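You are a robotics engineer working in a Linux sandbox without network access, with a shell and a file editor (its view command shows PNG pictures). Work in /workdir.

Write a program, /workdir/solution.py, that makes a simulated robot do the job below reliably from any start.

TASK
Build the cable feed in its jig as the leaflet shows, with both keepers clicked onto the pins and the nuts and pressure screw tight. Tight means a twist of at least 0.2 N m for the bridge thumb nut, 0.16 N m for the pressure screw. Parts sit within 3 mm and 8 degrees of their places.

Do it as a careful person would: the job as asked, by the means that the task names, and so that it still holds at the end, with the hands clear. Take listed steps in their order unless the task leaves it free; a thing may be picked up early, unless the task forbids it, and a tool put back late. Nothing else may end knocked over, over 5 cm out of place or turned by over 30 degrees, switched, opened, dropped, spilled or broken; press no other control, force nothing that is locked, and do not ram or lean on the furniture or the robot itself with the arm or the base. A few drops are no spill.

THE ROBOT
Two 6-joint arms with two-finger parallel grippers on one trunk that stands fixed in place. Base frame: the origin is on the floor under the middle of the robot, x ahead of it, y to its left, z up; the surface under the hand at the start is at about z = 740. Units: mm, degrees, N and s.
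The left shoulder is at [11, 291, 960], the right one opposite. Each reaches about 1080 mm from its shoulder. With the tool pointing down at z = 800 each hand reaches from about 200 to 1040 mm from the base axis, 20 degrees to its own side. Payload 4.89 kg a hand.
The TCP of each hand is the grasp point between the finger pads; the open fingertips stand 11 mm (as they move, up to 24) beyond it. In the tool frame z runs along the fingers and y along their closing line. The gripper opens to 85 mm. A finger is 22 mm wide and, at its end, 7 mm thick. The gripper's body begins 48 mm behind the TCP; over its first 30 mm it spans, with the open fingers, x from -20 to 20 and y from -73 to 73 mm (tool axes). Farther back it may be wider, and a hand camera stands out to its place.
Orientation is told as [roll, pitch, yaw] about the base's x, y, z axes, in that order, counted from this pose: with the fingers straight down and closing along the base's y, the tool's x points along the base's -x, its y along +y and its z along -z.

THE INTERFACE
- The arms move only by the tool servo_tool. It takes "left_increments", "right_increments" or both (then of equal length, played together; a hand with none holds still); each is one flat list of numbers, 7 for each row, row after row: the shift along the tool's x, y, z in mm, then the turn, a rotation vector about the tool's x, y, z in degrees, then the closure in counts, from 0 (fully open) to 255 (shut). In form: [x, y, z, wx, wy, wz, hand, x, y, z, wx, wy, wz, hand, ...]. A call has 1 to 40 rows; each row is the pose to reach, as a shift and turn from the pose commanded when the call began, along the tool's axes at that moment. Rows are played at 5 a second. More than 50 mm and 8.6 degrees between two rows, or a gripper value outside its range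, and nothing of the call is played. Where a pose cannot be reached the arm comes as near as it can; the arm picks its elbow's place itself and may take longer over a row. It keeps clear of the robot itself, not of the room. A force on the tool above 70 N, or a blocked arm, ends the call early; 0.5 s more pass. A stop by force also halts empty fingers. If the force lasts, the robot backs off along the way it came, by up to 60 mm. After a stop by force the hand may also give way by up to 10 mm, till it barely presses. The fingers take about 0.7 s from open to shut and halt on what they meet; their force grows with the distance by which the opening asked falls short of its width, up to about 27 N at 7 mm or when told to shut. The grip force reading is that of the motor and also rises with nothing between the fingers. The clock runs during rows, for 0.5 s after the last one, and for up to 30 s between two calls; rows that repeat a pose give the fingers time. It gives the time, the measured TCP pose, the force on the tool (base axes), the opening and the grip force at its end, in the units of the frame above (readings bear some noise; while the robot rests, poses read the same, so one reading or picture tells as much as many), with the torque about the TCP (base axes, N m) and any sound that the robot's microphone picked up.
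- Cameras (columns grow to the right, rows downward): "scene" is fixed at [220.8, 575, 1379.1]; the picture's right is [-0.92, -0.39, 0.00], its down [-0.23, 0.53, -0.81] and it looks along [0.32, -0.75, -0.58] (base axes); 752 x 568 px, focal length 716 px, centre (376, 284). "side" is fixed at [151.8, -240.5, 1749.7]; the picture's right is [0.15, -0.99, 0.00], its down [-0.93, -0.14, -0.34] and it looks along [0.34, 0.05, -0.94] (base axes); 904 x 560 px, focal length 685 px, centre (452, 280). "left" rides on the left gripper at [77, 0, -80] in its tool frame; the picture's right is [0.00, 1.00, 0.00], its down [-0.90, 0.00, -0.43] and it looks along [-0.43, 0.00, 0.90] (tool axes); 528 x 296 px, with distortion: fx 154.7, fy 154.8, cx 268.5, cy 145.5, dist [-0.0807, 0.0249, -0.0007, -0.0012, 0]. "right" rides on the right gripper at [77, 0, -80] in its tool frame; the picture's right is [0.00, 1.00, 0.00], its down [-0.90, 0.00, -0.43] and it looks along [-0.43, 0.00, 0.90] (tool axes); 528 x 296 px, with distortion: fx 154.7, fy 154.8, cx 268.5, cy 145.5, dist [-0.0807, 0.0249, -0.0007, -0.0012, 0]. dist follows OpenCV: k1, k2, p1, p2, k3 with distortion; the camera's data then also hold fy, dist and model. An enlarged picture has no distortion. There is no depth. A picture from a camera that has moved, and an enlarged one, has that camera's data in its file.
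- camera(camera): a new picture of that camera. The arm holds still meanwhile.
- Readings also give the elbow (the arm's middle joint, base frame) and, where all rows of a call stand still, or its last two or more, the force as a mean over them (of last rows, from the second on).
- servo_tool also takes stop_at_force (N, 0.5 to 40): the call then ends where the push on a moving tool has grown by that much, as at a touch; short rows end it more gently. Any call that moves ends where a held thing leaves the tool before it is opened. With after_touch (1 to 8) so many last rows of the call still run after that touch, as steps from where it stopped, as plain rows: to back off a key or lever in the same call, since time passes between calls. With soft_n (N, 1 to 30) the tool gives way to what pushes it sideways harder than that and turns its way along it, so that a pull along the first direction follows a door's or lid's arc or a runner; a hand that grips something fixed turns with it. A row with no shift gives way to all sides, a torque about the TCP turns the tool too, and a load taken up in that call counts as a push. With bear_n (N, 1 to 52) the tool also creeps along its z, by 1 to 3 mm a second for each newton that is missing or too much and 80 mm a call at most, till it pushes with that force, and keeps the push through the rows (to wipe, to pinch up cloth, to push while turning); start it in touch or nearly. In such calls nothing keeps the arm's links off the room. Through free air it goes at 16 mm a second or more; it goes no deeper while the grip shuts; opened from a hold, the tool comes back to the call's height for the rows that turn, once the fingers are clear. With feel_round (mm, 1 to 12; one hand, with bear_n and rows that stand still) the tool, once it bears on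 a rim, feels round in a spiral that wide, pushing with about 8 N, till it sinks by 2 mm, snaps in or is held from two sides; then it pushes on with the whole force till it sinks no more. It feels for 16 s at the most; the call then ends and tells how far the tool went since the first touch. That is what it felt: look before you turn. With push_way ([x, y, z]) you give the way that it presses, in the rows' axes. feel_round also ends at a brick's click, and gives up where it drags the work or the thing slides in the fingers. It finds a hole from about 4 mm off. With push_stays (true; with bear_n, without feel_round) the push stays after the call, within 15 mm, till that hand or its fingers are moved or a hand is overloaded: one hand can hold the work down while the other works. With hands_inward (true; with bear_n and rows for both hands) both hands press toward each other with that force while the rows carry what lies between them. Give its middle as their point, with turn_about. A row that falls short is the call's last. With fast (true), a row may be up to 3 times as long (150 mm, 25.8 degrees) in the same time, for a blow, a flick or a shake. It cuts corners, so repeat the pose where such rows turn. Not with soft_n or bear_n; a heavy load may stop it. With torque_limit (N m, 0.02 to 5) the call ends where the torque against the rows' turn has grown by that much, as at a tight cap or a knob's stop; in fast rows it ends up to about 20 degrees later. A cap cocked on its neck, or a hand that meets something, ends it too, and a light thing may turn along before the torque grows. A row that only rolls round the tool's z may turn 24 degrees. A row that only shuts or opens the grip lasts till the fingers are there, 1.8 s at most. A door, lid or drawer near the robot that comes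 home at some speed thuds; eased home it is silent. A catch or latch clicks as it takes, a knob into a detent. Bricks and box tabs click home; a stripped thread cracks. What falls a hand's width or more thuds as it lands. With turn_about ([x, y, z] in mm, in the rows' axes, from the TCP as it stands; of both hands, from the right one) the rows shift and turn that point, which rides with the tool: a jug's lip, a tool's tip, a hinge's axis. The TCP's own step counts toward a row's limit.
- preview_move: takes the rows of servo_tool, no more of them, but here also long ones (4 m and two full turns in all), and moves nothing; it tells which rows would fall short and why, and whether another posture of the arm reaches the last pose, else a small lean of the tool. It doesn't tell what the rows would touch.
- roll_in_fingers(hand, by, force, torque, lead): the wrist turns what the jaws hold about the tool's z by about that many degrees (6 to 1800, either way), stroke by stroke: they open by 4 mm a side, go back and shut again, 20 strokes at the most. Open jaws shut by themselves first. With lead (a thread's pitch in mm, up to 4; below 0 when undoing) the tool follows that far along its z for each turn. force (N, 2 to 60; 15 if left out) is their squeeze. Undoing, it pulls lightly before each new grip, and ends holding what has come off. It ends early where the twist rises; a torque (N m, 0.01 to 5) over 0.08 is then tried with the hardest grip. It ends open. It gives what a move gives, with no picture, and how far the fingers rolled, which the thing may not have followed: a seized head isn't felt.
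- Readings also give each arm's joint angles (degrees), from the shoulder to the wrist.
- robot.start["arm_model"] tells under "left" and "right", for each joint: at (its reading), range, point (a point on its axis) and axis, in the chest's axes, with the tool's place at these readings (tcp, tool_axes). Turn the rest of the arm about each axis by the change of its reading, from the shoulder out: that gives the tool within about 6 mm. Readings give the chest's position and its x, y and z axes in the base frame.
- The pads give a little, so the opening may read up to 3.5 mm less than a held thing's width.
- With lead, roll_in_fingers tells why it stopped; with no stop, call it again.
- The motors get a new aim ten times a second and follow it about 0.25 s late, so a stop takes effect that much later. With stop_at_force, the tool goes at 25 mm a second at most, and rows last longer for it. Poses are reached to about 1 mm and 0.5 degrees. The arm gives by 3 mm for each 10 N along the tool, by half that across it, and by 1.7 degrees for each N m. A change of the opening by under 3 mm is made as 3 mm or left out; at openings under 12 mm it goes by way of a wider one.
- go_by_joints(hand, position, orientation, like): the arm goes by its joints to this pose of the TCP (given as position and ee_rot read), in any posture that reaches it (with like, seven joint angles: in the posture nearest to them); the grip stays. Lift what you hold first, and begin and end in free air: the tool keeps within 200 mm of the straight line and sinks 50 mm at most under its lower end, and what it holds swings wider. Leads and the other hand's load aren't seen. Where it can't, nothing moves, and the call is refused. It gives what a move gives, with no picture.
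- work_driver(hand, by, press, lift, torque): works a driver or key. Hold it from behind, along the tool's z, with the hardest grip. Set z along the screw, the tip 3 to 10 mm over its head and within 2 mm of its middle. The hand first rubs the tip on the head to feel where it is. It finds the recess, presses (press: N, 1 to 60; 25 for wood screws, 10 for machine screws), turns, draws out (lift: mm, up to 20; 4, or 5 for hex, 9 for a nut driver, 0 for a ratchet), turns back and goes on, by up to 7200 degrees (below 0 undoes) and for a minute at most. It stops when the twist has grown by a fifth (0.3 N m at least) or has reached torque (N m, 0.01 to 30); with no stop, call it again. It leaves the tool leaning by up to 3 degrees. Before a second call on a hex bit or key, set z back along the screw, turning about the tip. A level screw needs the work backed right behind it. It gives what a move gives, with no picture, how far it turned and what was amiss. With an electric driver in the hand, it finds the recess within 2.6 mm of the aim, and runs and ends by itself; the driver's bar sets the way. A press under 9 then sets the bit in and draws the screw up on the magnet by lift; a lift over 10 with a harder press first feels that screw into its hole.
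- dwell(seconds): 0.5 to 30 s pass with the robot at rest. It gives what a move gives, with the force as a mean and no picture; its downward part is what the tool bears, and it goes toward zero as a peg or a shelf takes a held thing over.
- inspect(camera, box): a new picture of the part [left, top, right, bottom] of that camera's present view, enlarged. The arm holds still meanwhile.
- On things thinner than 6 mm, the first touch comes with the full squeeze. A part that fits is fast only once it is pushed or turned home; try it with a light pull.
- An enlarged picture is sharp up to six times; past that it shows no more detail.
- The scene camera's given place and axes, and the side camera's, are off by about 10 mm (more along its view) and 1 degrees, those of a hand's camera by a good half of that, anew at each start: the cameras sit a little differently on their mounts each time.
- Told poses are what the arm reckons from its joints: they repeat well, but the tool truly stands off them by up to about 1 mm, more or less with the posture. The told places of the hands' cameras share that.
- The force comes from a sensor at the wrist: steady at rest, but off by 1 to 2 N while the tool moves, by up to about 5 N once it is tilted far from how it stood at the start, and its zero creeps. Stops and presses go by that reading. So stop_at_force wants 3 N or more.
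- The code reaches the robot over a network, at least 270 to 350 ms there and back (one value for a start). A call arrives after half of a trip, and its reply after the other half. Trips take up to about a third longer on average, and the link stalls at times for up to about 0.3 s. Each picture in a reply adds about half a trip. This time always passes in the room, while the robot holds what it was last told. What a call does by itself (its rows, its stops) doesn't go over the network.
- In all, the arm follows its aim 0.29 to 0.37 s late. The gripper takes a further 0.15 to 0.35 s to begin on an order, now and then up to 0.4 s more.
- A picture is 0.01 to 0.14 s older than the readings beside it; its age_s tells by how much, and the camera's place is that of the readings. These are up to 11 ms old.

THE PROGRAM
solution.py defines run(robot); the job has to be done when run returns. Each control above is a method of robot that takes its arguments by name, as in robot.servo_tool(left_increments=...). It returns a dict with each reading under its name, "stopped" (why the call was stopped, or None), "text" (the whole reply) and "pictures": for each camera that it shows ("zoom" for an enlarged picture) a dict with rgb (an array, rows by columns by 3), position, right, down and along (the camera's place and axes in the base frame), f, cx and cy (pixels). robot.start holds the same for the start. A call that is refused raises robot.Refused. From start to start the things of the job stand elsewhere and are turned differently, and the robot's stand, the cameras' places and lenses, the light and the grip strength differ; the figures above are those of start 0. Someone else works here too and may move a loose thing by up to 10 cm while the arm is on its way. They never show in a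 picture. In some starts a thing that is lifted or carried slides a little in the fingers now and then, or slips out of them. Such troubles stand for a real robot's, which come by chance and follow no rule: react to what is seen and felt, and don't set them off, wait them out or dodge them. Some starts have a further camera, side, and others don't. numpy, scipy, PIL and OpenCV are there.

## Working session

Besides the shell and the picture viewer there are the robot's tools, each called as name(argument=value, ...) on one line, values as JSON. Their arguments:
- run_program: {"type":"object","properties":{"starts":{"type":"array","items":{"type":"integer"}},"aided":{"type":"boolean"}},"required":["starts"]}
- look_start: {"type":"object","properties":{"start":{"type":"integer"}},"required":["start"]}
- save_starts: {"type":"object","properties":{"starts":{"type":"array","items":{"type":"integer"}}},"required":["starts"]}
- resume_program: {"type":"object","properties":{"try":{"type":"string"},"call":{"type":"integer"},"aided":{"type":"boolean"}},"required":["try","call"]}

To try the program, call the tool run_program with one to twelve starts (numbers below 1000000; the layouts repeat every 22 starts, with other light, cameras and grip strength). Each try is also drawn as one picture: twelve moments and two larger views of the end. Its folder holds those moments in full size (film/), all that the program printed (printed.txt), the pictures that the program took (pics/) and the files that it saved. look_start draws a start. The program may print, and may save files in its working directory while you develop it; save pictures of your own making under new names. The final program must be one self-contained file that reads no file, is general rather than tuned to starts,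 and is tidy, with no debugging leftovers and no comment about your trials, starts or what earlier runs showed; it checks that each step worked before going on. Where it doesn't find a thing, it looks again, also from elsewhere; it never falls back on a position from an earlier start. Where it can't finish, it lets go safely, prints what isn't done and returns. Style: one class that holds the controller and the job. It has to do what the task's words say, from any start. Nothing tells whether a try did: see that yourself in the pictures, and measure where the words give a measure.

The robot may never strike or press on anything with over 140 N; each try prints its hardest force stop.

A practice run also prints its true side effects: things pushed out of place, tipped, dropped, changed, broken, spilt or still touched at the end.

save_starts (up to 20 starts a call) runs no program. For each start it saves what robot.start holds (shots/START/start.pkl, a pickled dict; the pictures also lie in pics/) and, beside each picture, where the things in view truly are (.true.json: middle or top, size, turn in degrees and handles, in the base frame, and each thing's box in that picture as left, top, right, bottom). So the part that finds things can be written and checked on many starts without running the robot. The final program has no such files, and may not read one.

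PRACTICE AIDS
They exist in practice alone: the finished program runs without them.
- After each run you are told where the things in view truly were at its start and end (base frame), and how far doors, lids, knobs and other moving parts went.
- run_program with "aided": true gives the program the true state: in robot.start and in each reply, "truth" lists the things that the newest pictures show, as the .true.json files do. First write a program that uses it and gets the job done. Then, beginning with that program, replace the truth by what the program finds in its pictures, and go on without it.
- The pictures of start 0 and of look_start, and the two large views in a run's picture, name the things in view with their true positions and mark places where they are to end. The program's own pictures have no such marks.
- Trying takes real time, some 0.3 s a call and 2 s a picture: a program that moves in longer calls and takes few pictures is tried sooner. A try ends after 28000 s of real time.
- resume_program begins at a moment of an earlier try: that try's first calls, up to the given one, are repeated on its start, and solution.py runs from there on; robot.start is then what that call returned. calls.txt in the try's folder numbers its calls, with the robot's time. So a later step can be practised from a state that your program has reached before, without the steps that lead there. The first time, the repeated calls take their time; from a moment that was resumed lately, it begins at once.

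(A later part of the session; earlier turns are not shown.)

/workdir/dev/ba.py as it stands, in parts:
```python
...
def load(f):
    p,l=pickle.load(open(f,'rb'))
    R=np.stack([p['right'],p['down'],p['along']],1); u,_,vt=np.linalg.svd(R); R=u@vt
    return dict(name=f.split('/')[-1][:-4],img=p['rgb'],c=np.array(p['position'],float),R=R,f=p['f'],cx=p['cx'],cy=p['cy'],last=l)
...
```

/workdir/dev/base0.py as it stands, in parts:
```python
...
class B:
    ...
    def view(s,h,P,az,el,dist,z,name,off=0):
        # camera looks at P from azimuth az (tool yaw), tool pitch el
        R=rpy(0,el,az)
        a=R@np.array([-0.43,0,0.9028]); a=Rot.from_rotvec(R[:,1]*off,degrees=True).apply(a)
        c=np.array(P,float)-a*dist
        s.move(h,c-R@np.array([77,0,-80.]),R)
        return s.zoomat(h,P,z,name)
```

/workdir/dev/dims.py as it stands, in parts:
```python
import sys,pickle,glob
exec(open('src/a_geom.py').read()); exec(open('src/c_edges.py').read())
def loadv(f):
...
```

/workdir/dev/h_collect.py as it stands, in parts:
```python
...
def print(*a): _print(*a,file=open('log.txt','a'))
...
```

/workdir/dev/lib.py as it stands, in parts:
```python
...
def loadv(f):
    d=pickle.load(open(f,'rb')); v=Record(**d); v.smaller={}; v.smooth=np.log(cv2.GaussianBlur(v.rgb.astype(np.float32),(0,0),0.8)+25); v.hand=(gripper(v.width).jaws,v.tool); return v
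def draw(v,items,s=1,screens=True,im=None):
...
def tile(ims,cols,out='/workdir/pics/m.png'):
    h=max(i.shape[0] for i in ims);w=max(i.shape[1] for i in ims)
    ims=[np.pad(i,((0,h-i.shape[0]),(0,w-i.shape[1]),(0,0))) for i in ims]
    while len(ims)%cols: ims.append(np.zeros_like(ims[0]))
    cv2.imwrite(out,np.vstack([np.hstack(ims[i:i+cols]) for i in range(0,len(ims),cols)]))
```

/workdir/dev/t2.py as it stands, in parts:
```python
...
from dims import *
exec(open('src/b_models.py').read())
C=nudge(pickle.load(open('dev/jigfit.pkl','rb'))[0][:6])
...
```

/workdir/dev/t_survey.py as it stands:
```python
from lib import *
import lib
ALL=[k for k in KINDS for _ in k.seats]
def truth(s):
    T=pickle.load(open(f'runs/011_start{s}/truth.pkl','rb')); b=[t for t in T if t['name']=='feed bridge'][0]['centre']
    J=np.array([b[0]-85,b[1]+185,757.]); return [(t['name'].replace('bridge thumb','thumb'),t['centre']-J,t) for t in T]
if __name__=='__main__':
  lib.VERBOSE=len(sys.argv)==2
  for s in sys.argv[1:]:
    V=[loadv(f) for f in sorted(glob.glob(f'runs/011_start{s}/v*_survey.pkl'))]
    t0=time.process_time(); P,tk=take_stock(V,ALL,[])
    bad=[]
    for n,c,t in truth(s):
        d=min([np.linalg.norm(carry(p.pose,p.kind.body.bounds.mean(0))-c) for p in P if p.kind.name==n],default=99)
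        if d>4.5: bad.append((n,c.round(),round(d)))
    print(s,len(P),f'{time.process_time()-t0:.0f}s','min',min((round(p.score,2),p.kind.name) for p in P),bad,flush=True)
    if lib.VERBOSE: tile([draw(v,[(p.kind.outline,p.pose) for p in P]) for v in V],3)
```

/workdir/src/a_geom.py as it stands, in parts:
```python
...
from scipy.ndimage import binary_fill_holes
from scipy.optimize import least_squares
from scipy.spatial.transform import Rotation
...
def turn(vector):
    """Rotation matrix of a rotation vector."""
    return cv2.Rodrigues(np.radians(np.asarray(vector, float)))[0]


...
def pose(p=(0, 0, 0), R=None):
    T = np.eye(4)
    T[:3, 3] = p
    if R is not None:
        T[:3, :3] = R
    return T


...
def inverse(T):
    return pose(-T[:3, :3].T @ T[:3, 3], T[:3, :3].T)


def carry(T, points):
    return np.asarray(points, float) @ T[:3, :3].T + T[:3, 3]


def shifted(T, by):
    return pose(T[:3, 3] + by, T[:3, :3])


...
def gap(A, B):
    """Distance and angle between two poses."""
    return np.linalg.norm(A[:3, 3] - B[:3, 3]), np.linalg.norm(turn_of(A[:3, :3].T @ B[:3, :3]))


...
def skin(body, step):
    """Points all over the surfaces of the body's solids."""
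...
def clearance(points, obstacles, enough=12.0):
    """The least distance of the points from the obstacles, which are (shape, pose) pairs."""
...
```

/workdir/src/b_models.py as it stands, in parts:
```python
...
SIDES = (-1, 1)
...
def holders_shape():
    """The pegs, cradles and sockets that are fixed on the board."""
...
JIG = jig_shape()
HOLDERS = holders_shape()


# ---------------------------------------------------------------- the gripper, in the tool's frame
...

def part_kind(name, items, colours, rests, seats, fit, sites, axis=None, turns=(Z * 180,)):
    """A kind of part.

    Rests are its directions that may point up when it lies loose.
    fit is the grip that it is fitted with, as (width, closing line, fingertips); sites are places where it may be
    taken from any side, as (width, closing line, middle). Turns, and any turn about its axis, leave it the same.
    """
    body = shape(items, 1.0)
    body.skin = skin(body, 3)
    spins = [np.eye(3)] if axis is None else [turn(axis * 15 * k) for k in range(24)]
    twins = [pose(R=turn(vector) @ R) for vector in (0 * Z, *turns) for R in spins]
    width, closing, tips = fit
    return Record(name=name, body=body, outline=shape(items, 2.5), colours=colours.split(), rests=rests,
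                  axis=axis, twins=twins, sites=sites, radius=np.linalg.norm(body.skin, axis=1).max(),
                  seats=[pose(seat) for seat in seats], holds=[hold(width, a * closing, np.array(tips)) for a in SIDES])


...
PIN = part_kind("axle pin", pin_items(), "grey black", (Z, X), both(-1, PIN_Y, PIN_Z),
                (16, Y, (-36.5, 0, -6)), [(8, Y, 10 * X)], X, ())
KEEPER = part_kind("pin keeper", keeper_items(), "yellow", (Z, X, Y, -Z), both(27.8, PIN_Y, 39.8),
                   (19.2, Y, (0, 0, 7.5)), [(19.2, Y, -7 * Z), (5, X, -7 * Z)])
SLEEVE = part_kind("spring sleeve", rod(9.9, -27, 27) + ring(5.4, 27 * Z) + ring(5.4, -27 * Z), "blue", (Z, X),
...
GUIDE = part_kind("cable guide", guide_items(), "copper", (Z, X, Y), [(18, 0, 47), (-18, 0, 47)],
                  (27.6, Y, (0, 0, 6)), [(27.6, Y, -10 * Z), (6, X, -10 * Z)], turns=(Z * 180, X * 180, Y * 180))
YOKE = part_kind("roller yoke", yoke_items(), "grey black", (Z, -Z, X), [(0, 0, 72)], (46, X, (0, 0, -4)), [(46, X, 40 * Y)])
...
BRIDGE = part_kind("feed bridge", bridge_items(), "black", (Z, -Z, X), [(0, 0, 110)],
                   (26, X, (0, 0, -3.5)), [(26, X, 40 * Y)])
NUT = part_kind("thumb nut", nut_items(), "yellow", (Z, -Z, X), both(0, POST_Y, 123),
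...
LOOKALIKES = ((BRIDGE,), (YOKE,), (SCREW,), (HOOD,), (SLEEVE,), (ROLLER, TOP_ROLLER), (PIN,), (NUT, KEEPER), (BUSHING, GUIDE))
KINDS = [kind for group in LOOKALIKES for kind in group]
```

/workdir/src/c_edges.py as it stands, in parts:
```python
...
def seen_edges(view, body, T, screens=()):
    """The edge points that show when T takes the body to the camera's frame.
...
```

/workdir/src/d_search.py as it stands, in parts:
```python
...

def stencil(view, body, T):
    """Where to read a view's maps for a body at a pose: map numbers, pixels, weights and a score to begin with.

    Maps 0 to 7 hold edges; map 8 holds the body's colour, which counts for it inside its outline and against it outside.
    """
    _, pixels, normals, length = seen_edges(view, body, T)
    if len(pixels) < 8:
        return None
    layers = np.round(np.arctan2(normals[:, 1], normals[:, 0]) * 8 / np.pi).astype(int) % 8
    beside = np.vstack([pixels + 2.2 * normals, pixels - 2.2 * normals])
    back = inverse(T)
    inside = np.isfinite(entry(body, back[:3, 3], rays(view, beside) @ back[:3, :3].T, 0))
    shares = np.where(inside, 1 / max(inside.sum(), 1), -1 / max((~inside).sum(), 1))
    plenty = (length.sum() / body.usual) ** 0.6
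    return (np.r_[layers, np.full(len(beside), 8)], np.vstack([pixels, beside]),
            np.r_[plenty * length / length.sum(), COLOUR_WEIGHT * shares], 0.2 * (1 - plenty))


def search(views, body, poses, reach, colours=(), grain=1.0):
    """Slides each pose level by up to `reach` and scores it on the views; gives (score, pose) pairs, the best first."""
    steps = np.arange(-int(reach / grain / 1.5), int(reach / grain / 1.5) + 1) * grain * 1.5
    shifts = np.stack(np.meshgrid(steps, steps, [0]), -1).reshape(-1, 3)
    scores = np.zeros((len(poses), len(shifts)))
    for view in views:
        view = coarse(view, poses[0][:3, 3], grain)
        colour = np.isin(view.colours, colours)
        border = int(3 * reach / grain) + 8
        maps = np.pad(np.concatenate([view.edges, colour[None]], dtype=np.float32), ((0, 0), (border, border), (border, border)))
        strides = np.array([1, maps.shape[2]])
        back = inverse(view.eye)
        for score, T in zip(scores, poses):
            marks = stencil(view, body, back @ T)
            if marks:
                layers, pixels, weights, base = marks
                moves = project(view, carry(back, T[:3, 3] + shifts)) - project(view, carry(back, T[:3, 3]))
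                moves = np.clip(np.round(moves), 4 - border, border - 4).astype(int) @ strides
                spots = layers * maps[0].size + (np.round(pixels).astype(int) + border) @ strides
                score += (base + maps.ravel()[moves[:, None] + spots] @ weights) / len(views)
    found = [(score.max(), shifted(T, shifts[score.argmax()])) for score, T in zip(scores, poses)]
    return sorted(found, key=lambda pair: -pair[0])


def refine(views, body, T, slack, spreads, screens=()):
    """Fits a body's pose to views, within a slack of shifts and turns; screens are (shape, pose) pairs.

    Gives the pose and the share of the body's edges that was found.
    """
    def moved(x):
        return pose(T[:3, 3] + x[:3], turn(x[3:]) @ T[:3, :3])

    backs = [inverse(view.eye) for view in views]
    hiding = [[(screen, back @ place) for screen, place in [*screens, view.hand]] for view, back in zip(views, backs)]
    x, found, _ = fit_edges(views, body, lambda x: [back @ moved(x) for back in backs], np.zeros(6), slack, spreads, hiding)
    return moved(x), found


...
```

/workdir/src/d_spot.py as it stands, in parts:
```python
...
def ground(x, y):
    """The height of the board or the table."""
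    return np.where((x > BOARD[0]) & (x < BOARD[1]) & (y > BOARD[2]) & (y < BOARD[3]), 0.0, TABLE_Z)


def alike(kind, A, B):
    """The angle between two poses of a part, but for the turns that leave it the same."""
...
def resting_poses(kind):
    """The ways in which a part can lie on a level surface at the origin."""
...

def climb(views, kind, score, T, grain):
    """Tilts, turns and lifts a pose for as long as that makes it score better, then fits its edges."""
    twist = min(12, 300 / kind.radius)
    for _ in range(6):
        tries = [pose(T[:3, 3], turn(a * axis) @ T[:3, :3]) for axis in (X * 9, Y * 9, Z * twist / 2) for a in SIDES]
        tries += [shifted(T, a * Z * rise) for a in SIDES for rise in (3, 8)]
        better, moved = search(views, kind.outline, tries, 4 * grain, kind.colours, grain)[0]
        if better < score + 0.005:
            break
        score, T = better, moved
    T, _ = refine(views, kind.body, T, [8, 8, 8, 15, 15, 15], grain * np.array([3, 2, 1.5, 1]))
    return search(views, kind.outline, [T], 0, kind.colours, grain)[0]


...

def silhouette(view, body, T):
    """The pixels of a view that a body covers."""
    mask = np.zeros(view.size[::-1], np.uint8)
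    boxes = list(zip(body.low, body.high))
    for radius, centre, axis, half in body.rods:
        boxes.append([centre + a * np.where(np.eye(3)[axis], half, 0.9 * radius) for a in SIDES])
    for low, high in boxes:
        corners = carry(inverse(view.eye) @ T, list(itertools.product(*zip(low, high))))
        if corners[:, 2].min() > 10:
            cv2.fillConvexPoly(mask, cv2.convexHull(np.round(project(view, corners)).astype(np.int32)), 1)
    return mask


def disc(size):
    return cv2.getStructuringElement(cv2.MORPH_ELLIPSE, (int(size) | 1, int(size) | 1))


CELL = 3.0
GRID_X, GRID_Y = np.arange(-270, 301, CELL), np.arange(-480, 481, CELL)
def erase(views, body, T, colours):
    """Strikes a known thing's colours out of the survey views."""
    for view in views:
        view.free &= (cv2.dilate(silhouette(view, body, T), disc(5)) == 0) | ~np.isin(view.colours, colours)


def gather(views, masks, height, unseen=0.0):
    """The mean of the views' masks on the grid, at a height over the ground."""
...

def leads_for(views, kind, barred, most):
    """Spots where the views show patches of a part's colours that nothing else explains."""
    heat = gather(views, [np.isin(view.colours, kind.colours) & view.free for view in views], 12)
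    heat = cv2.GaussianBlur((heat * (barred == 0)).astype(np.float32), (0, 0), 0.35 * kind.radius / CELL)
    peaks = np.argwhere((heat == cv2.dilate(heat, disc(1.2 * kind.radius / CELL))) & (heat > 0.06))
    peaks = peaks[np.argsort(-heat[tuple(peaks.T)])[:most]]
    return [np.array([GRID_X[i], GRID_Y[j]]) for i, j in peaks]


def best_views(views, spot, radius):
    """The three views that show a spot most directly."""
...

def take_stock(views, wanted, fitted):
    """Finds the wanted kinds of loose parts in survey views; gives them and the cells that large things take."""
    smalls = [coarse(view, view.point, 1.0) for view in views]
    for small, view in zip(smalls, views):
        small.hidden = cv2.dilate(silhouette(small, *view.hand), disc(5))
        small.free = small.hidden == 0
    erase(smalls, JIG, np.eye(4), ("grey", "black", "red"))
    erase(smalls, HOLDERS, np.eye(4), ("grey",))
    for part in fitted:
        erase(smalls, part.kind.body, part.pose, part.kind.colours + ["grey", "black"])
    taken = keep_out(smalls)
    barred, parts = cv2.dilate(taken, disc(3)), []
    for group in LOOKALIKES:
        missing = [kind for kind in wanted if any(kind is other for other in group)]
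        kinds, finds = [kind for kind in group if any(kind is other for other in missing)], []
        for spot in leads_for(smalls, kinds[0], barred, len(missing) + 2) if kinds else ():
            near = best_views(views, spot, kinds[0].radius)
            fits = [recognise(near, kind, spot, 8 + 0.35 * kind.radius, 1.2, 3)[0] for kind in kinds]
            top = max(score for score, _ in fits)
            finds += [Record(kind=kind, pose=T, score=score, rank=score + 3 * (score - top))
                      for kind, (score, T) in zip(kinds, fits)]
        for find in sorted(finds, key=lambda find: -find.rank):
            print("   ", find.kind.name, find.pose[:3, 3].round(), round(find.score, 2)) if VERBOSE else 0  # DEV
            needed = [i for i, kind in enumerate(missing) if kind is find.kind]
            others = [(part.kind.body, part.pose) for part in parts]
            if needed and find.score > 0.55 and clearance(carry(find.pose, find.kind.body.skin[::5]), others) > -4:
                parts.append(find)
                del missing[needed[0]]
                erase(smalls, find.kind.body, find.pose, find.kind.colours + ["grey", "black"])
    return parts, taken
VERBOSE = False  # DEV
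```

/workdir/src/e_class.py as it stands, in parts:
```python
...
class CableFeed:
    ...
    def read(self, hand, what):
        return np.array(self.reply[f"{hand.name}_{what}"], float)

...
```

View /workdir/pics/m.png

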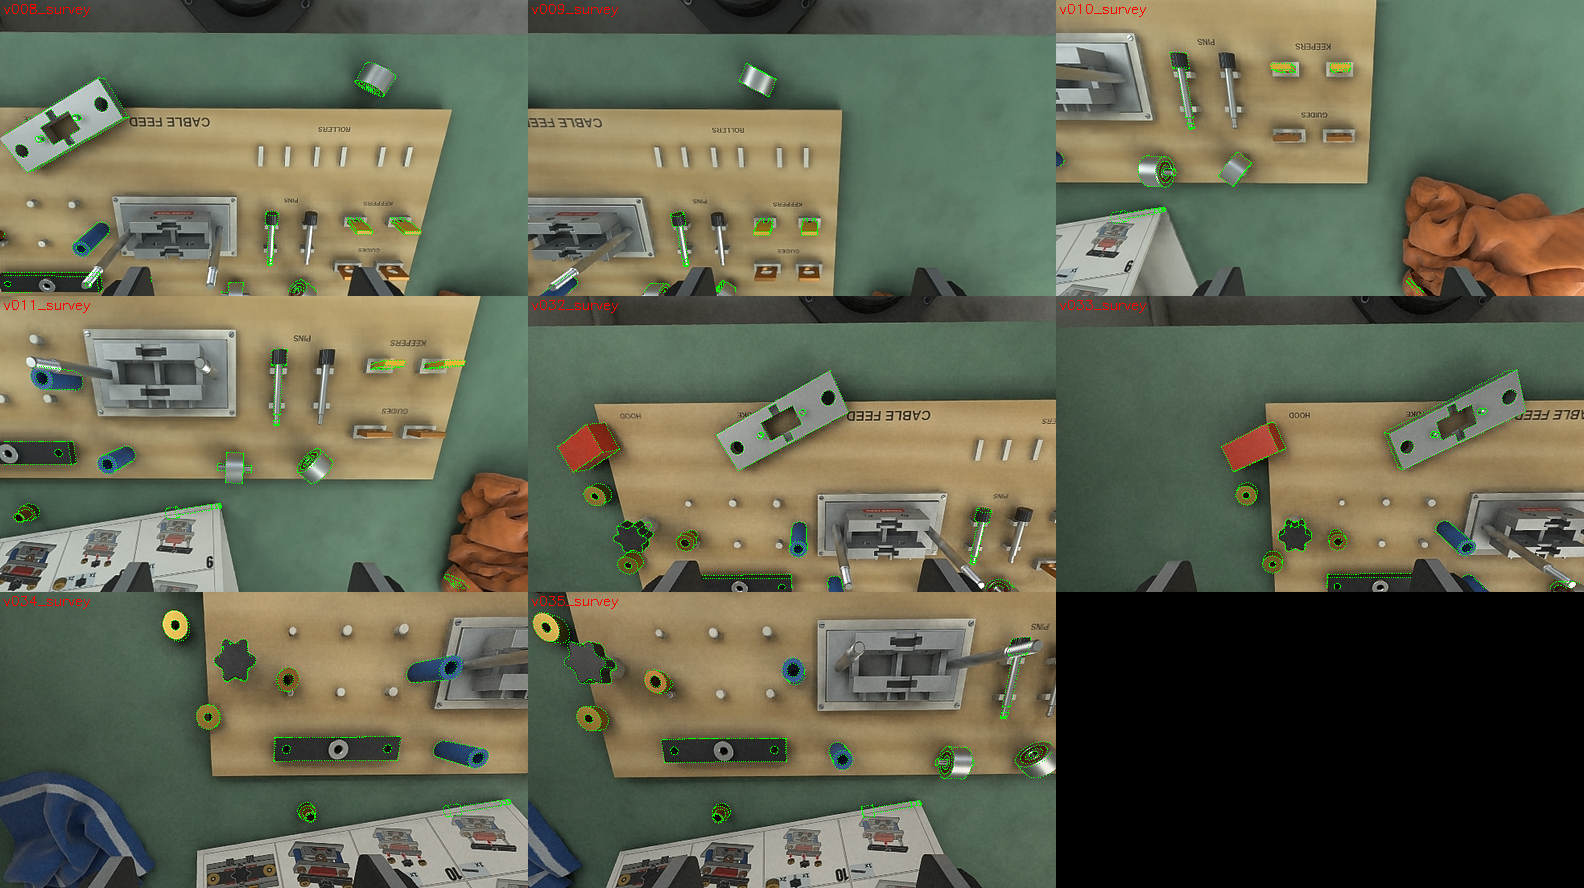

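```bash
cd /workdir && python3 - <<'EOF'
import re
p='src/d_search.py'; s=open(p).read()
s=s.replace('''def stencil(view, body, T):''','''def stencil(view, body, T, screens):''')
s=s.replace('''    _, pixels, normals, length = seen_edges(view, body, T)
    if len(pixels) < 8:''','''    _, pixels, normals, length = seen_edges(view, body, T, screens)
    if len(pixels) < 8:''')
s=s.replace('''def search(views, body, poses, reach, colours=(), grain=1.0):''','''def search(views, body, poses, reach, colours=(), grain=1.0, screens=()):''')
s=s.replace('''        back = inverse(view.eye)
        for score, T in zip(scores, poses):
            marks = stencil(view, body, back @ T)''','''        back = inverse(view.eye)
        hiding = [(screen, back @ place) for screen, place in screens]
        for score, T in zip(scores, poses):
            marks = stencil(view, body, back @ T, hiding)''')
s=s.replace('''def refine(views, body, T, slack, spreads, screens=()):
    """Fits a body's pose to views, within a slack of shifts and turns; screens are (shape, pose) pairs.

    Gives the pose and the share of the body's edges that was found.
    """
    def moved(x):
        return pose(T[:3, 3] + x[:3], turn(x[3:]) @ T[:3, :3])
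''','''def refine(views, body, T, slack, spreads, screens=(), axes=np.eye(3)):
    """Fits a body's pose to views, within a slack of shifts and turns along the axes; screens are (shape, pose) pairs.

    Gives the pose and the share of the body's edges that was found.
    """
    def moved(x):
        return pose(T[:3, 3] + axes @ x[:3], turn(axes @ x[3:]) @ T[:3, :3])
''')
open(p,'w').write(s)

p='src/d_spot.py'; s=open(p).read()
a=s.index('def climb'); b=s.index('def silhouette')
s=s[:a]+'''def settle(views, kind, T, grain, screens=FIXTURES):
    """Fits a pose that is nearly right to the edges in the views; gives its score and the pose."""
    fitted, _ = refine(views, kind.body, T, [8, 8, 8, 15, 15, 15], grain * np.array([3, 2, 1.5, 1]), screens)
    return search(views, kind.outline, [fitted], 0, kind.colours, grain, screens)[0]


def climb(views, kind, score, T, grain):
    """Tilts, turns and lifts a pose for as long as that makes it score better."""
    twist = min(12, 300 / kind.radius)
    for _ in range(6):
        tries = [pose(T[:3, 3], turn(a * axis) @ T[:3, :3]) for axis in (X * 9, Y * 9, Z * twist / 2) for a in SIDES]
        tries += [shifted(T, a * Z * rise) for a in SIDES for rise in (3, 8)]
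        better, moved = search(views, kind.outline, tries, 4 * grain, kind.colours, grain)[0]
        if better < score + 0.005:
            break
        score, T = better, moved
    return max((score, T), settle(views, kind, T, grain), key=lambda pair: pair[0])


def recognise(views, kind, spot, reach, grain, hints=()):
    """The likeliest pose of a part that lies near a spot, with its score; hints are poses worth trying."""
    around = kind.radius * np.array([[1, -1, 0, 0], [0, 0, 1, -1]])
    levels = set(ground(spot[0] + around[0], spot[1] + around[1])) | {float(ground(*spot[:2]))}
    poses = [shifted(T, (*spot[:2], level)) for level in levels for T in resting_poses(kind)]
    leads = []
    for score, T in search(views, kind.outline, poses, reach, kind.colours, grain):
        if len(leads) < 3 and all(alike(kind, T, other) > 25 for _, other in leads):
            leads.append((score, T))
    if leads[0][0] > 0.35:
        leads = [climb(views, kind, score, T, grain) for score, T in leads]
    for hint in [*hints, *kind.homes]:
        if np.linalg.norm(hint[:2, 3] - spot[:2]) < reach + kind.radius:
            score, T = settle(views, kind, search(views, kind.outline, [hint], 5, kind.colours, grain, FIXTURES)[0][1], grain)
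            leads.append((score + 0.1, T))
    return max(leads, key=lambda pair: pair[0])


'''+s[b:]
s=s.replace('''def leads_for(views, kind, barred, most):
    """Spots where the views show patches of a part's colours that nothing else explains."""
    heat = gather(views, [np.isin(view.colours, kind.colours) & view.free for view in views], 12)
    heat = cv2.GaussianBlur((heat * (barred == 0)).astype(np.float32), (0, 0), 0.35 * kind.radius / CELL)
''','''def leads_for(views, kind, taken, most):
    """Spots where the views show patches of a part's colours that nothing else explains."""
    heat = gather(views, [np.isin(view.colours, kind.colours) & view.free for view in views], 12).astype(np.float32)
    barred = (cv2.dilate(taken, disc(3)) > 0) | (cv2.blur(heat * taken, (13, 13)) > 0.06)
    heat = cv2.GaussianBlur(heat * ~barred, (0, 0), 0.35 * kind.radius / CELL)
''')
s=s.replace('''    barred, parts = cv2.dilate(taken, disc(3)), []
''','''    parts = []
''')
s=s.replace('''        for spot in leads_for(smalls, kinds[0], barred, len(missing) + 2) if kinds else ():
            near = best_views(views, spot, kinds[0].radius)
            fits = [recognise(near, kind, spot, 8 + 0.35 * kind.radius, 1.2, 3)[0] for kind in kinds]
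''','''        spots = [home[:2, 3] for kind in kinds for home in kind.homes]
        spots += [spot for spot in (leads_for(smalls, kinds[0], taken, len(missing) + 2) if kinds else ())
                  if all(np.linalg.norm(spot - home) > 9 for home in spots)]
        for spot in spots:
            near = best_views(views, spot, kinds[0].radius)
            fits = [recognise(near, kind, spot, 8 + 0.35 * kind.radius, 1.2) for kind in kinds]
''')
open(p,'w').write(s)

p='src/b_models.py'; s=open(p).read()
s=s.replace('''HOLDERS = holders_shape()
''','''HOLDERS = holders_shape()
FIXTURES = [(JIG, np.eye(4)), (HOLDERS, np.eye(4))]
''')
s=s.replace('''sites, axis=None, turns=(Z * 180,)):''','''sites, axis=None, turns=(Z * 180,), homes=()):''')
s=s.replace('''Turns, and any turn about its axis, leave it the same.
''','''Turns, and any turn about its axis, leave it the same.
    Homes are the places that the board's holders have for it.
''')
s=s.replace('''seats=[pose(seat) for seat in seats], holds''','''seats=[pose(seat) for seat in seats], homes=[pose(home) for home in homes], holds''')
s=s.replace('''[(8, Y, 10 * X)], X, ())''','''[(8, Y, 10 * X)], X, (), [(14, 125, 13), (14, 175, 13)])''')
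s=s.replace('''[(19.2, Y, -7 * Z), (5, X, -7 * Z)])''','''[(19.2, Y, -7 * Z), (5, X, -7 * Z)], homes=[(-10, 235, 19.5), (-10, 293, 19.5)])''')
s=s.replace('''turns=(Z * 180, X * 180, Y * 180))''','''turns=(Z * 180, X * 180, Y * 180),
                  homes=[(60, 235, 17), (60, 293, 17)])''')
s=s.replace('''(26, X, (0, 0, -3.5)), [(26, X, 40 * Y)])''','''(26, X, (0, 0, -3.5)), [(26, X, 40 * Y)], homes=[(85, -185, 11)])''')
open(p,'w').write(s)
EOF
export OMP_NUM_THREADS=1 OPENBLAS_NUM_THREADS=1
(python3 dev/t_survey.py 0 1 3 4 9 > /tmp/a.txt &  python3 dev/t_survey.py 13 15 16 19 20 > /tmp/b.txt; wait); cat /tmp/a.txt /tmp/b.txt
```

```text
0 19 40s min (np.float64(0.88), 'cable guide') [('axle pin', array([ 14., 125.,  13.]), 50)]
1 19 34s min (np.float64(0.78), 'top roller') [('axle pin', array([ 14., 175.,  13.]), 50)]
3 19 40s min (np.float64(0.81), 'top roller') [('axle pin', array([ 14., 125.,  13.]), 50)]
4 19 37s min (np.float64(0.75), 'lower roller') [('axle pin', array([ 14., 125.,  13.]), 51)]
9 18 40s min (np.float64(0.88), 'cable guide') [('lower roller', array([-219.,   97.,    1.]), 375), ('cable guide', array([ 60., 235.,  17.]), 58), ('axle pin', array([ 14., 175.,  13.]), 50)]
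13 19 35s min (np.float64(0.86), 'lower roller') [('lower roller', array([66., 72., 18.]), 236), ('axle pin', array([ 14., 175.,  13.]), 50)]
15 19 35s min (np.float64(0.77), 'lower roller') [('axle pin', array([ 14., 175.,  13.]), 50)]
16 19 40s min (np.float64(0.86), 'lower roller') [('axle pin', array([ 14., 125.,  13.]), 50)]
19 19 43s min (np.float64(0.85), 'post bushing') [('axle pin', array([ 14., 175.,  13.]), 50)]
20 19 35s min (np.float64(0.84), 'top roller') [('axle pin', array([ 14., 175.,  13.]), 50), ('roller hood', array([ -71., -358.,    2.]), 8)]
```

```bash
cd /workdir && python3 - <<'EOF'
p='src/d_spot.py'; s=open(p).read()
s=s.replace("< reach + kind.radius:","< reach + 10:")
s=s.replace('''            others = [(part.kind.body, part.pose) for part in parts]
            if needed and find.score > 0.55 and clearance(carry(find.pose, find.kind.body.skin[::5]), others) > -4:
''','''            if needed and find.score > 0.55 and not any(overlap(find, part) for part in parts):
''')
s=s.replace('''def take_stock(''','''def overlap(a, b):
    """Whether two finds claim the same room."""
    return (gap(a.pose, b.pose)[0] < 12
            or clearance(carry(a.pose, a.kind.body.skin[::5]), [(b.kind.body, b.pose)]) < -4)


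def take_stock(''')
open(p,'w').write(s)
EOF
export OMP_NUM_THREADS=1 OPENBLAS_NUM_THREADS=1
python3 dev/t_survey.py 13 | grep -E "roller|^13" > /tmp/b.txt; python3 dev/t_survey.py 9 | grep -E "roller|guide|^9" > /tmp/a.txt ; cat /tmp/a.txt /tmp/b.txt
```

```text
    roller yoke [-119.  -79.    8.] 1.12
    roller yoke [-119.  -79.    8.] 1.11
    roller yoke [ 275. -400.   38.] 0.58
    roller hood [ -88. -268.   10.] 1.18
    roller hood [-161.  186.   18.] 0.58
    roller hood [151. 147.  33.] 0.26
    top roller [-170.  193.    1.] 1.08
    lower roller [153. 147.  -7.] 1.03
    top roller [153. 147.  -7.] 1.01
    lower roller [-168.  190.   -4.] 0.97
    lower roller [ -6. 126.  18.] 0.52
    lower roller [ -4. 176.  29.] 0.49
    top roller [ -9. 168.   2.] 0.47
    top roller [ -8. 131.  10.] 0.49
    lower roller [ 256. -362.    1.] 0.12
    top roller [ 256. -368.    2.] 0.1
    cable guide [ 59. 293.  17.] 0.88
    cable guide [ 59. 293.  17.] 0.88
    cable guide [ 59. 235.  17.] 0.87
    cable guide [119. 409.  11.] 0.56
    cable guide [ -78. -369.   -8.] 0.52
    cable guide [   5. -195.    7.] 0.56
9 18 39s min (np.float64(0.87), 'cable guide') [('lower roller', array([-219.,   97.,    1.]), 375)]
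    roller yoke [-101.  -88.    8.] 1.17
    roller yoke [-101.  -88.    8.] 1.17
    roller yoke [283.  62.  22.] 0.42
    roller hood [ -69. -340.    7.] 1.25
    roller hood [-141.  220.   30.] 0.52
    roller hood [56. 61. 16.] 0.29
    top roller [-187.   66.    0.] 0.9
    lower roller [-141.  185.   17.] 0.86
    lower roller [-187.   66.    0.] 0.89
    lower roller [66. 70. 18.] 0.84
    top roller [ -4. 176.  37.] 0.51
    lower roller [ -6. 174.  18.] 0.5
    top roller [66. 72. 18.] 0.7
    top roller [-141.  185.   17.] 0.71
    top roller [307.  91.   2.] 0.24
    lower roller [307.  89.   1.] 0.21
13 19 35s min (np.float64(0.84), 'lower roller') []
```

View /workdir/pics/m.png

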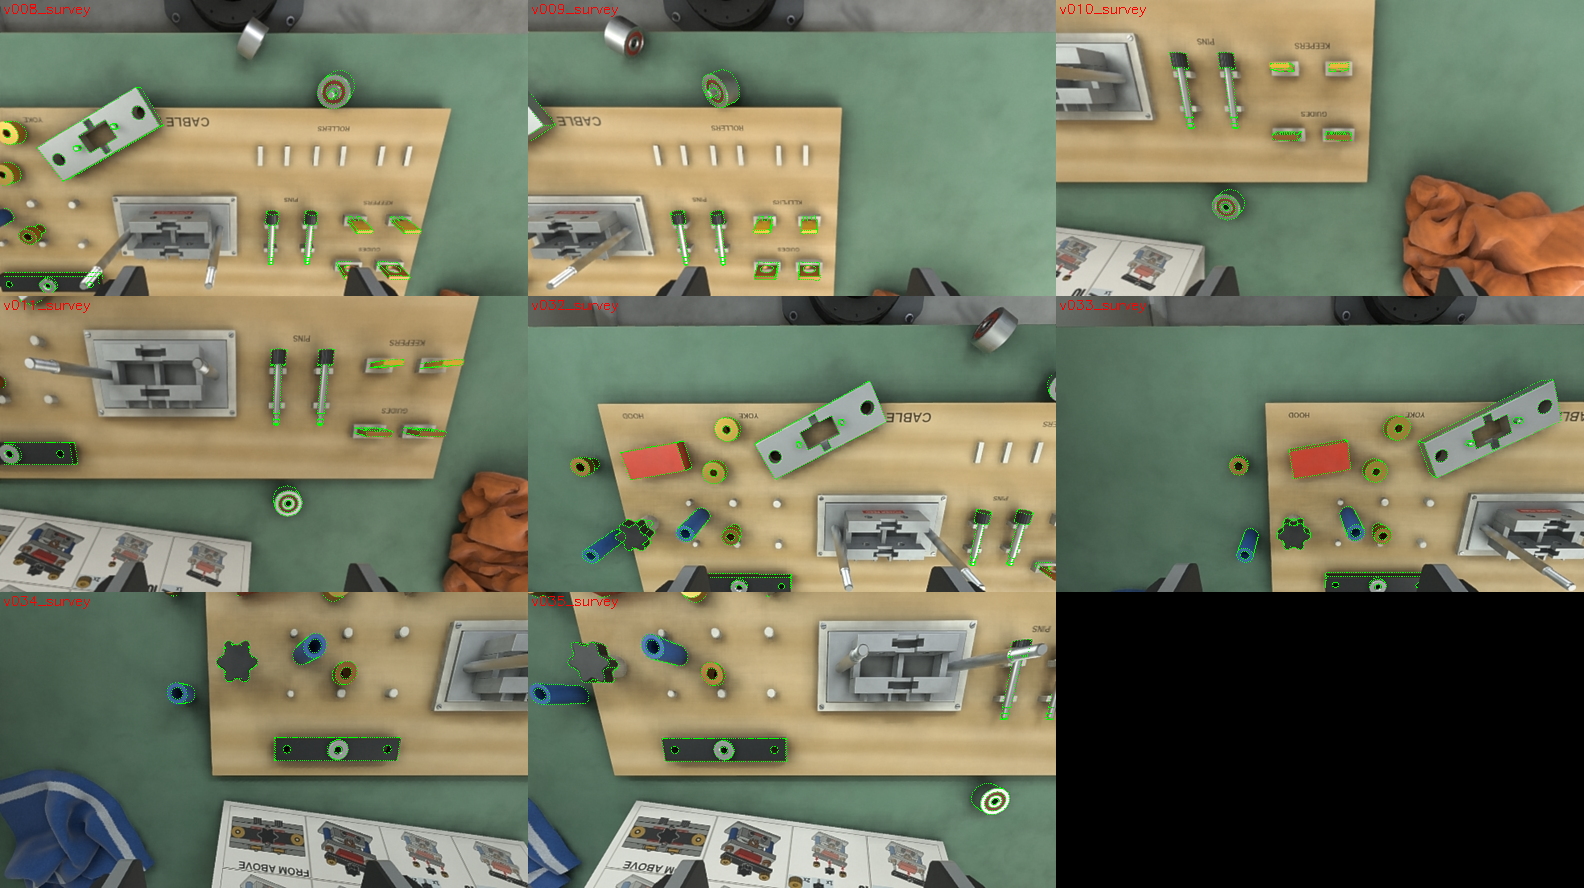

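```bash
cd /workdir && python3 - <<'EOF'
p='src/d_spot.py'; s=open(p).read()
s=s.replace("(cv2.blur(heat * taken, (13, 13)) > 0.06)","(cv2.blur(heat * on_table(taken), (13, 13)) > 0.06)")
s=s.replace('''def leads_for(''','''def on_table(taken):
    return taken * (GRID_X[:, None] > -190)


def leads_for(''')
a=s.index("    for group in LOOKALIKES:\n        missing"); b=s.index("    return parts, taken")
s=s[:a]+'''    for group in LOOKALIKES:
        missing = [kind for kind in wanted if any(kind is other for other in group)]
        kinds = [kind for kind in group if any(kind is other for other in missing)]
        if not kinds:
            continue
        spots = [home[:2, 3] for kind in kinds for home in kind.homes]
        spots += [spot for spot in leads_for(smalls, kinds[0], taken, len(missing) + 2)
                  if all(np.linalg.norm(spot - home) > 9 for home in spots)]
        readings = [{kind.name: recognise(best_views(views, spot, kind.radius), kind, spot, 8 + 0.35 * kind.radius, 1.2)
                     for kind in kinds} for spot in spots]
        things, table = list(parts), []
        for reading in sorted(readings, key=lambda reading: -likeliest(reading.values()).score):
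            print("   ", [(f.kind.name, f.pose[:3, 3].round(), round(f.score, 2)) for f in reading.values()]) if VERBOSE else 0  # DEV
            if not any(overlap(likeliest(reading.values()), thing) for thing in things):
                things.append(likeliest(reading.values()))
                table.append([reading[kind.name] for kind in missing])
        scores = np.reshape([[find.score for find in row] for row in table], (-1, len(missing)))
        for i, j in zip(*linear_sum_assignment(np.maximum(scores, 0.6), maximize=True)):
            if scores[i, j] > 0.6:
                parts.append(table[i][j])
                erase(smalls, missing[j].body, table[i][j].pose, missing[j].colours + ["grey", "black"])
'''+s[b:]
s=s.replace('''def settle(views, kind, T, grain, screens=FIXTURES):
    """Fits a pose that is nearly right to the edges in the views; gives its score and the pose."""
    fitted, _ = refine(views, kind.body, T, [8, 8, 8, 15, 15, 15], grain * np.array([3, 2, 1.5, 1]), screens)
    return search(views, kind.outline, [fitted], 0, kind.colours, grain, screens)[0]


def climb(views, kind, score, T, grain):
    """Tilts, turns and lifts a pose for as long as that makes it score better."""
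    twist = min(12, 300 / kind.radius)
    for _ in range(6):
        tries = [pose(T[:3, 3], turn(a * axis) @ T[:3, :3]) for axis in (X * 9, Y * 9, Z * twist / 2) for a in SIDES]
        tries += [shifted(T, a * Z * rise) for a in SIDES for rise in (3, 8)]
        better, moved = search(views, kind.outline, tries, 4 * grain, kind.colours, grain)[0]
        if better < score + 0.005:
            break
        score, T = better, moved
    return max((score, T), settle(views, kind, T, grain), key=lambda pair: pair[0])
''','''def likeliest(finds):
    return max(finds, key=lambda find: find.score)


def finds_of(views, kind, poses, reach, grain, screens=()):
    """Searches for a part at and round some poses; gives a find for each, the best first."""
    return [Record(kind=kind, pose=T, score=score)
            for score, T in search(views, kind.outline, poses, reach, kind.colours, grain, screens)]


def settle(views, find, grain, screens=FIXTURES):
    """Fits a find that is nearly right to the edges in the views."""
    T, _ = refine(views, find.kind.body, find.pose, [8, 8, 8, 15, 15, 15], grain * np.array([3, 2, 1.5, 1]), screens)
    return finds_of(views, find.kind, [T], 0, grain, screens)[0]


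def climb(views, find, grain):
    """Tilts, turns and lifts a find for as long as that makes it score better."""
    twist = min(12, 300 / find.kind.radius)
    for _ in range(6):
        T = find.pose
        tries = [pose(T[:3, 3], turn(a * axis) @ T[:3, :3]) for axis in (X * 9, Y * 9, Z * twist / 2) for a in SIDES]
        tries += [shifted(T, a * Z * rise) for a in SIDES for rise in (3, 8)]
        better = finds_of(views, find.kind, tries, 4 * grain, grain)[0]
        if better.score < find.score + 0.005:
            break
        find = better
    return likeliest([find, settle(views, find, grain)])
''')
a=s.index("    leads = []\n"); b=s.index("def silhouette")
s=s[:a]+'''    leads = []
    for find in finds_of(views, kind, poses, reach, grain):
        if len(leads) < 3 and all(alike(kind, find.pose, other.pose) > 25 for other in leads):
            leads.append(find)
    if leads[0].score > 0.35:
        leads = [climb(views, find, grain) for find in leads]
    for hint in [*hints, *kind.homes]:
        if np.linalg.norm(hint[:2, 3] - spot[:2]) < reach + 10:
            leads.append(settle(views, finds_of(views, kind, [hint], 5, grain, FIXTURES)[0], grain))
            leads[-1].score += 0.08
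    return likeliest(leads)


'''+s[b:]
s=s.replace('''"""The likeliest pose of a part that lies near a spot, with its score; hints are poses worth trying."""''','''"""The likeliest find of a part that lies near a spot; hints are poses worth trying."""''')
open(p,'w').write(s)
p='src/a_geom.py'; s=open(p).read()
s=s.replace("import least_squares","import least_squares, linear_sum_assignment")
open(p,'w').write(s)
EOF
cat > dev/t_close.py <<'EOF'
from lib import *
from t_survey import truth
import re
for s in sys.argv[1:]:
    T=truth(s); ims=[]
    for k,(n,c,t) in enumerate(T):
        fs=sorted(glob.glob(f'runs/011_start{s}/v*_close{k}.pkl'))
        if not fs: continue
        V=[loadv(f) for f in fs]; kind=[q for q in KINDS if q.name==n][0]
        grp=[g for g in LOOKALIKES if any(q is kind for q in g)][0]
        t0=time.process_time()
        F=[recognise(V,q,c[:2]+(2,-2),8,0.6) for q in grp]; f=[f for f in F if f.kind is kind][0]
        P,found=refine(V,kind.body,f.pose,[3,3,3,8,8,8],(1.2,.8,.5,.35),FIXTURES)
        up=P[2,:3]; low=carry(P,kind.body.skin)[:,2].min()
        print(s,f'{n:14s}',[float(round(f.score,2)) for f in F],'found %.2f'%found,'err',(carry(P,kind.body.bounds.mean(0))-c).round(1),'up',up.round(2),'low %.1f'%low,'%.1fs'%(time.process_time()-t0),flush=True)
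        ims.append(draw(V[0],[(kind.body,P)])[48:248,114:414])
    tile(ims,5)
EOF
export OMP_NUM_THREADS=1 OPENBLAS_NUM_THREADS=1
(python3 dev/t_close.py 0 19 > /tmp/a.txt &  python3 dev/t_close.py 20 9 > /tmp/b.txt; wait); cat /tmp/a.txt /tmp/b.txt
```

```text
0 lower roller   [0.92, 0.73] found 0.78 err [ 0.4 -0.8  0.7] up [ 0.01 -0.    1.  ] low 0.8 0.7s
0 axle pin       [0.84] found 0.64 err [-0.9 -0.2 -0.1] up [-0.02 -0.    1.  ] low 5.5 0.6s
0 cable guide    [0.46, 0.99] found 0.75 err [ 0.2 -0.2  0.5] up [-0.02 -0.02  1.  ] low 0.5 0.8s
0 spring sleeve  [1.23] found 0.93 err [-0.2  0.   0.5] up [0. 0. 1.] low 0.5 0.5s
0 post bushing   [1.24, 0.46] found 0.90 err [-0.2  0.2  0.3] up [ 0.03 -0.    1.  ] low 0.1 0.8s
0 lower roller   [0.83, 0.74] found 0.68 err [ 1.4 -0.3  0.9] up [-0.06  0.14  0.99] low -16.6 0.7s
0 spring sleeve  [1.22] found 0.93 err [-0.1  0.   0.3] up [ 0. -0.  1.] low 0.3 0.5s
0 post bushing   [1.14, 0.47] found 0.87 err [-0.6  0.1  0.3] up [-0.02 -0.   -1.  ] low -16.9 0.7s
0 roller yoke    [1.1] found 0.88 err [-0.4  0.2 -0.1] up [-0.  0.  1.] low 0.2 1.9s
0 top roller     [0.67, 0.74] found 0.68 err [ 0.3 -0.2 -0.5] up [0.01 0.16 0.99] low -0.5 0.7s
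0 roller hood    [1.03] found 0.94 err [0.2 0.4 1. ] up [0.14 0.31 0.94] low -15.9 1.0s
0 feed bridge    [1.06] found 0.91 err [-0.3  0.1  0.4] up [-0.  0.  1.] low 6.5 1.5s
0 pin keeper     [0.53, 1.14] found 0.79 err [0.5 0.3 1. ] up [ 0.01 -0.    1.  ] low 0.5 0.9s
0 thumb nut      [1.24, 0.46] found 0.88 err [-0.4  0.1  0.7] up [ 0. -0.  1.] low 0.6 0.8s
19 lower roller   [1.02, 0.72] found 0.76 err [-0.3 -0.2 -0.3] up [ 1. -0. -0.] low -17.2 0.9s
19 axle pin       [0.79] found 0.63 err [-0.9 -0.3 -0.1] up [-0.01 -0.    1.  ] low 5.4 0.6s
19 cable guide    [0.46, 0.94] found 0.77 err [-0.1 -0.2 -0.5] up [ 0.01 -0.    1.  ] low -0.3 0.7s
19 spring sleeve  [1.24] found 0.91 err [ 1.3 -0.1  0.2] up [ 0.01 -0.    1.  ] low 0.1 0.5s
19 post bushing   [1.21, 0.5] found 0.80 err [ 0.6 -0.5  0.2] up [ 0.01 -0.01  1.  ] low 0.1 0.8s
19 lower roller   [0.93, 0.75] found 0.76 err [ 0.6 -1.7 -1.4] up [-0.03  0.    1.  ] low -1.6 0.7s
19 spring sleeve  [1.2] found 0.80 err [ 0.4 -0.5 -0.1] up [ 0.   -0.01  1.  ] low -0.2 0.5s
19 post bushing   [0.82, 0.5] found 0.67 err [ 1.8 -0.4  0.2] up [0.95 0.   0.31] low -16.8 0.7s
19 roller yoke    [1.05] found 0.71 err [ 1.1 -0.3 -0.2] up [-0.01  0.    1.  ] low -0.1 1.6s
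19 top roller     [0.87, 0.94] found 0.75 err [-0.5 -0.7  0.2] up [ 0. -0.  1.] low -16.7 0.8s
19 roller hood    [1.25] found 0.90 err [ 1.  -0.7  1.1] up [ 0. -0.  1.] low 1.1 0.6s
19 feed bridge    [1.04] found 0.87 err [ 1.3  0.2 -1. ] up [-0.  0.  1.] low 4.8 1.3s
19 pin keeper     [0.53, 1.13] found 0.78 err [-0.3 -0.1 -0.5] up [-0.   -0.01  1.  ] low -1.1 0.8s
19 thumb nut      [1.29, 0.44] found 0.87 err [ 0.4 -0.5  0.1] up [0.01 0.   1.  ] low -0.0 0.7s
20 lower roller   [0.8, 0.65] found 0.72 err [-0.  -0.3 -0.3] up [ 0.01 -0.    1.  ] low -17.2 0.9s
20 axle pin       [0.87] found 0.67 err [-1.1 -0.6 -0.1] up [0. 0. 1.] low 5.1 0.7s
20 cable guide    [0.49, 0.94] found 0.74 err [-0.8 -0.2 -0.9] up [-0.03 -0.04  1.  ] low -1.3 0.6s
20 spring sleeve  [1.17] found 0.75 err [ 0.5 -0.5 -0.9] up [ 0.01 -0.01  1.  ] low -1.0 0.5s
20 post bushing   [1.04, 0.47] found 0.84 err [ 1.6 -0.4 -0.3] up [ 0.02 -0.01  1.  ] low -17.4 0.8s
20 lower roller   [0.75, 0.68] found 0.66 err [ 0.7  0.7 -0.8] up [0.09 0.12 0.99] low -1.5 0.9s
20 spring sleeve  [1.2] found 0.79 err [ 0.2 -0.6 -0.3] up [ 0.   -0.01  1.  ] low -0.4 0.5s
20 post bushing   [1.23, 0.46] found 0.86 err [ 1.3 -0.4 -0.5] up [ 0.03 -0.01  1.  ] low -0.7 0.7s
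20 roller yoke    [1.1] found 0.77 err [ 0.9 -0.5 -1.2] up [-0.04 -0.    1.  ] low -1.5 1.9s
20 top roller     [0.9, 0.96] found 0.73 err [-0.7 -0.6  0.2] up [0.01 0.   1.  ] low 0.3 0.9s
20 roller hood    [0.9] found 0.57 err [ 3.7 -0.7 -4.4] up [0.05 0.14 0.99] low -17.8 1.0s
20 feed bridge    [0.98] found 0.80 err [ 1.5 -0.2 -2.1] up [-0.01 -0.02  1.  ] low 2.9 1.5s
20 pin keeper     [0.54, 1.16] found 0.79 err [-0.5 -0.1 -0.7] up [-0.02 -0.01  1.  ] low -1.3 0.8s
20 thumb nut      [1.23, 0.45] found 0.79 err [ 1.7 -0.3  0.1] up [ 0.01 -0.02  1.  ] low -0.0 1.0s
9 lower roller   [0.97, 0.77] found 0.74 err [-0.4 -0.3  0.5] up [-0.  0.  1.] low -16.4 0.7s
9 axle pin       [0.81] found 0.64 err [-1.1 -0.6  0.3] up [-0.  0.  1.] low 5.6 0.8s
9 cable guide    [0.49, 0.99] found 0.74 err [-0.   0.  -0.1] up [ 0.02 -0.02  1.  ] low -0.1 0.6s
9 spring sleeve  [1.2] found 0.80 err [ 0.6 -0.3  0.2] up [ 0. -0.  1.] low -16.9 0.5s
9 post bushing   [1.25, 0.49] found 0.84 err [ 0.2 -0.2 -0.3] up [ 0.02 -0.01  1.  ] low -0.4 0.7s
9 lower roller   [1.03, 0.75] found 0.77 err [-0.1  0.3 -0.3] up [ 1. -0. -0.] low -17.2 0.8s
9 spring sleeve  [1.25] found 0.90 err [ 0.3 -0.2 -0. ] up [ 0. -0.  1.] low -0.1 0.5s
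9 post bushing   [1.02, 0.43] found 0.83 err [ 0.4 -0.4  0.4] up [ 0.01 -0.01  1.  ] low -16.7 0.8s
9 roller yoke    [1.07] found 0.80 err [ 0.1 -0.3 -0.4] up [0. 0. 1.] low -0.1 1.7s
9 top roller     [0.62, 1.02] found 0.77 err [-0.3 -0.5 -0.1] up [ 0.82 -0.    0.58] low -17.7 0.9s
9 roller hood    [1.2] found 0.82 err [ 0.5 -0.2  0.8] up [0.01 0.   1.  ] low 0.4 0.6s
9 feed bridge    [1.07] found 0.90 err [ 0.3  0.1 -0.4] up [-0.  0.  1.] low 5.5 1.4s
9 pin keeper     [0.53, 1.09] found 0.75 err [ 0.1 -0.2 -1. ] up [ 0.   -0.01  1.  ] low -1.6 0.7s
9 thumb nut      [1.29, 0.45] found 0.86 err [ 0.2 -0.2  0.6] up [0. 0. 1.] low 0.6 0.6s
```

```bash
cd /workdir && cat > /tmp/leaf.py <<'EOF'
import sys; sys.path.insert(0,'/workdir/dev')
from lib import *
d=json.load(open('/workdir/start0/pics/000_scene.json')); print(d)
EOF
python3 /tmp/leaf.py; head -c 1500 runs/011_start0/calls.txt; python3 - <<'EOF'
import pickle
t=pickle.load(open('/workdir/runs/011_start0/truth.pkl','rb')); print(t[0]); print(t[9])
s=pickle.load(open('/workdir/shots/0/start.pkl','rb')); print(s.keys())
EOF
```

```text
{'position': [220.8, 575.0, 1379.1], 'right': [-0.9194, -0.3932, 0.0], 'down': [-0.2285, 0.5342, -0.8139], 'along': [0.32, -0.7483, -0.581], 'f': 715.7, 'cx': 376.0, 'cy': 284.0, 'age_s': 0.091}
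1 1.5 s servo_tool
2 3.1 s servo_tool
3 3.4 s inspect
4 5.5 s servo_tool
5 5.9 s inspect
6 8.3 s servo_tool
7 8.7 s inspect
8 11.5 s servo_tool
9 11.8 s inspect
10 16.4 s servo_tool
11 16.7 s inspect
12 22.8 s servo_tool
13 23.2 s inspect
14 29.0 s servo_tool
15 29.4 s inspect
16 34.3 s servo_tool
17 34.6 s inspect
18 38.3 s servo_tool
19 38.6 s inspect
20 41.0 s servo_tool
21 41.4 s inspect
22 43.5 s servo_tool
23 43.9 s inspect
24 46.2 s servo_tool
25 46.5 s inspect
26 48.0 s servo_tool
27 48.4 s inspect
28 50.6 s servo_tool
29 50.9 s inspect
30 53.4 s servo_tool
31 53.7 s inspect
32 55.9 s servo_tool
33 56.3 s inspect
34 58.0 s servo_tool
35 58.4 s inspect
36 60.6 s servo_tool
37 61.0 s inspect
38 63.6 s servo_tool
39 63.9 s inspect
40 66.1 s servo_tool
41 66.5 s inspect
42 70.1 s servo_tool
43 70.5 s inspect
44 72.6 s servo_tool
45 73.0 s inspect
46 74.5 s servo_tool
47 74.8 s inspect
48 77.0 s servo_tool
49 77.3 s inspect
50 79.5 s servo_tool
51 83.4 s servo_tool
52 83.8 s inspect
53 85.9 s servo_tool
54 86.2 s inspect
55 88.7 s servo_tool
56 89.0 s inspect
57 91.9 s servo_tool
58 92.3 s inspect
59 96.9 s servo_tool
60 97.2 s inspect
61 103.5 s servo_tool
62 103.8 s inspect
63 109.7 s servo_tool
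64 110.0 s inspect
65 114.8 s servo_tool
66 115.1 s inspect
67 118.7 s servo_tool
68 119.0 s inspect
69 121.4 s servo_tool
70 121.7 s inspect
71 123.8 s servo_tool
72 124.2 s inspect
73 126.6 s servo_tool
74 126.9 s inspect
75 128.5 s servo_tool
76 128.8 s inspect
77 131.0 s serv{'name': 'lower roller', 'centre': [658.0, 68.0, 775.0], 'size': [36.0, 20.0, 36.0], 'yaw': 141.0, 'tilt': 12, 'foot_top_z': [754.0, 796.0]}
{'name': 'post bushing', 'centre': [733.0, -312.0, 752.0], 'size': [22.0, 22.0, 24.0], 'yaw': 82.0, 'tilt': 180, 'foot_top_z': [740.0, 764.0]}
dict_keys(['stopped', 'text', 'clock', 'left_position', 'left_ee_rot', 'left_wrist_force', 'left_torque', 'left_width', 'left_grip_force', 'left_joint angles', 'left_elbow', 'right_position', 'right_ee_rot', 'right_wrist_force', 'right_torque', 'right_width', 'right_grip_force', 'right_joint angles', 'right_elbow', 'chest position', 'chest axes', 'pictures', 'arm_model'])
```

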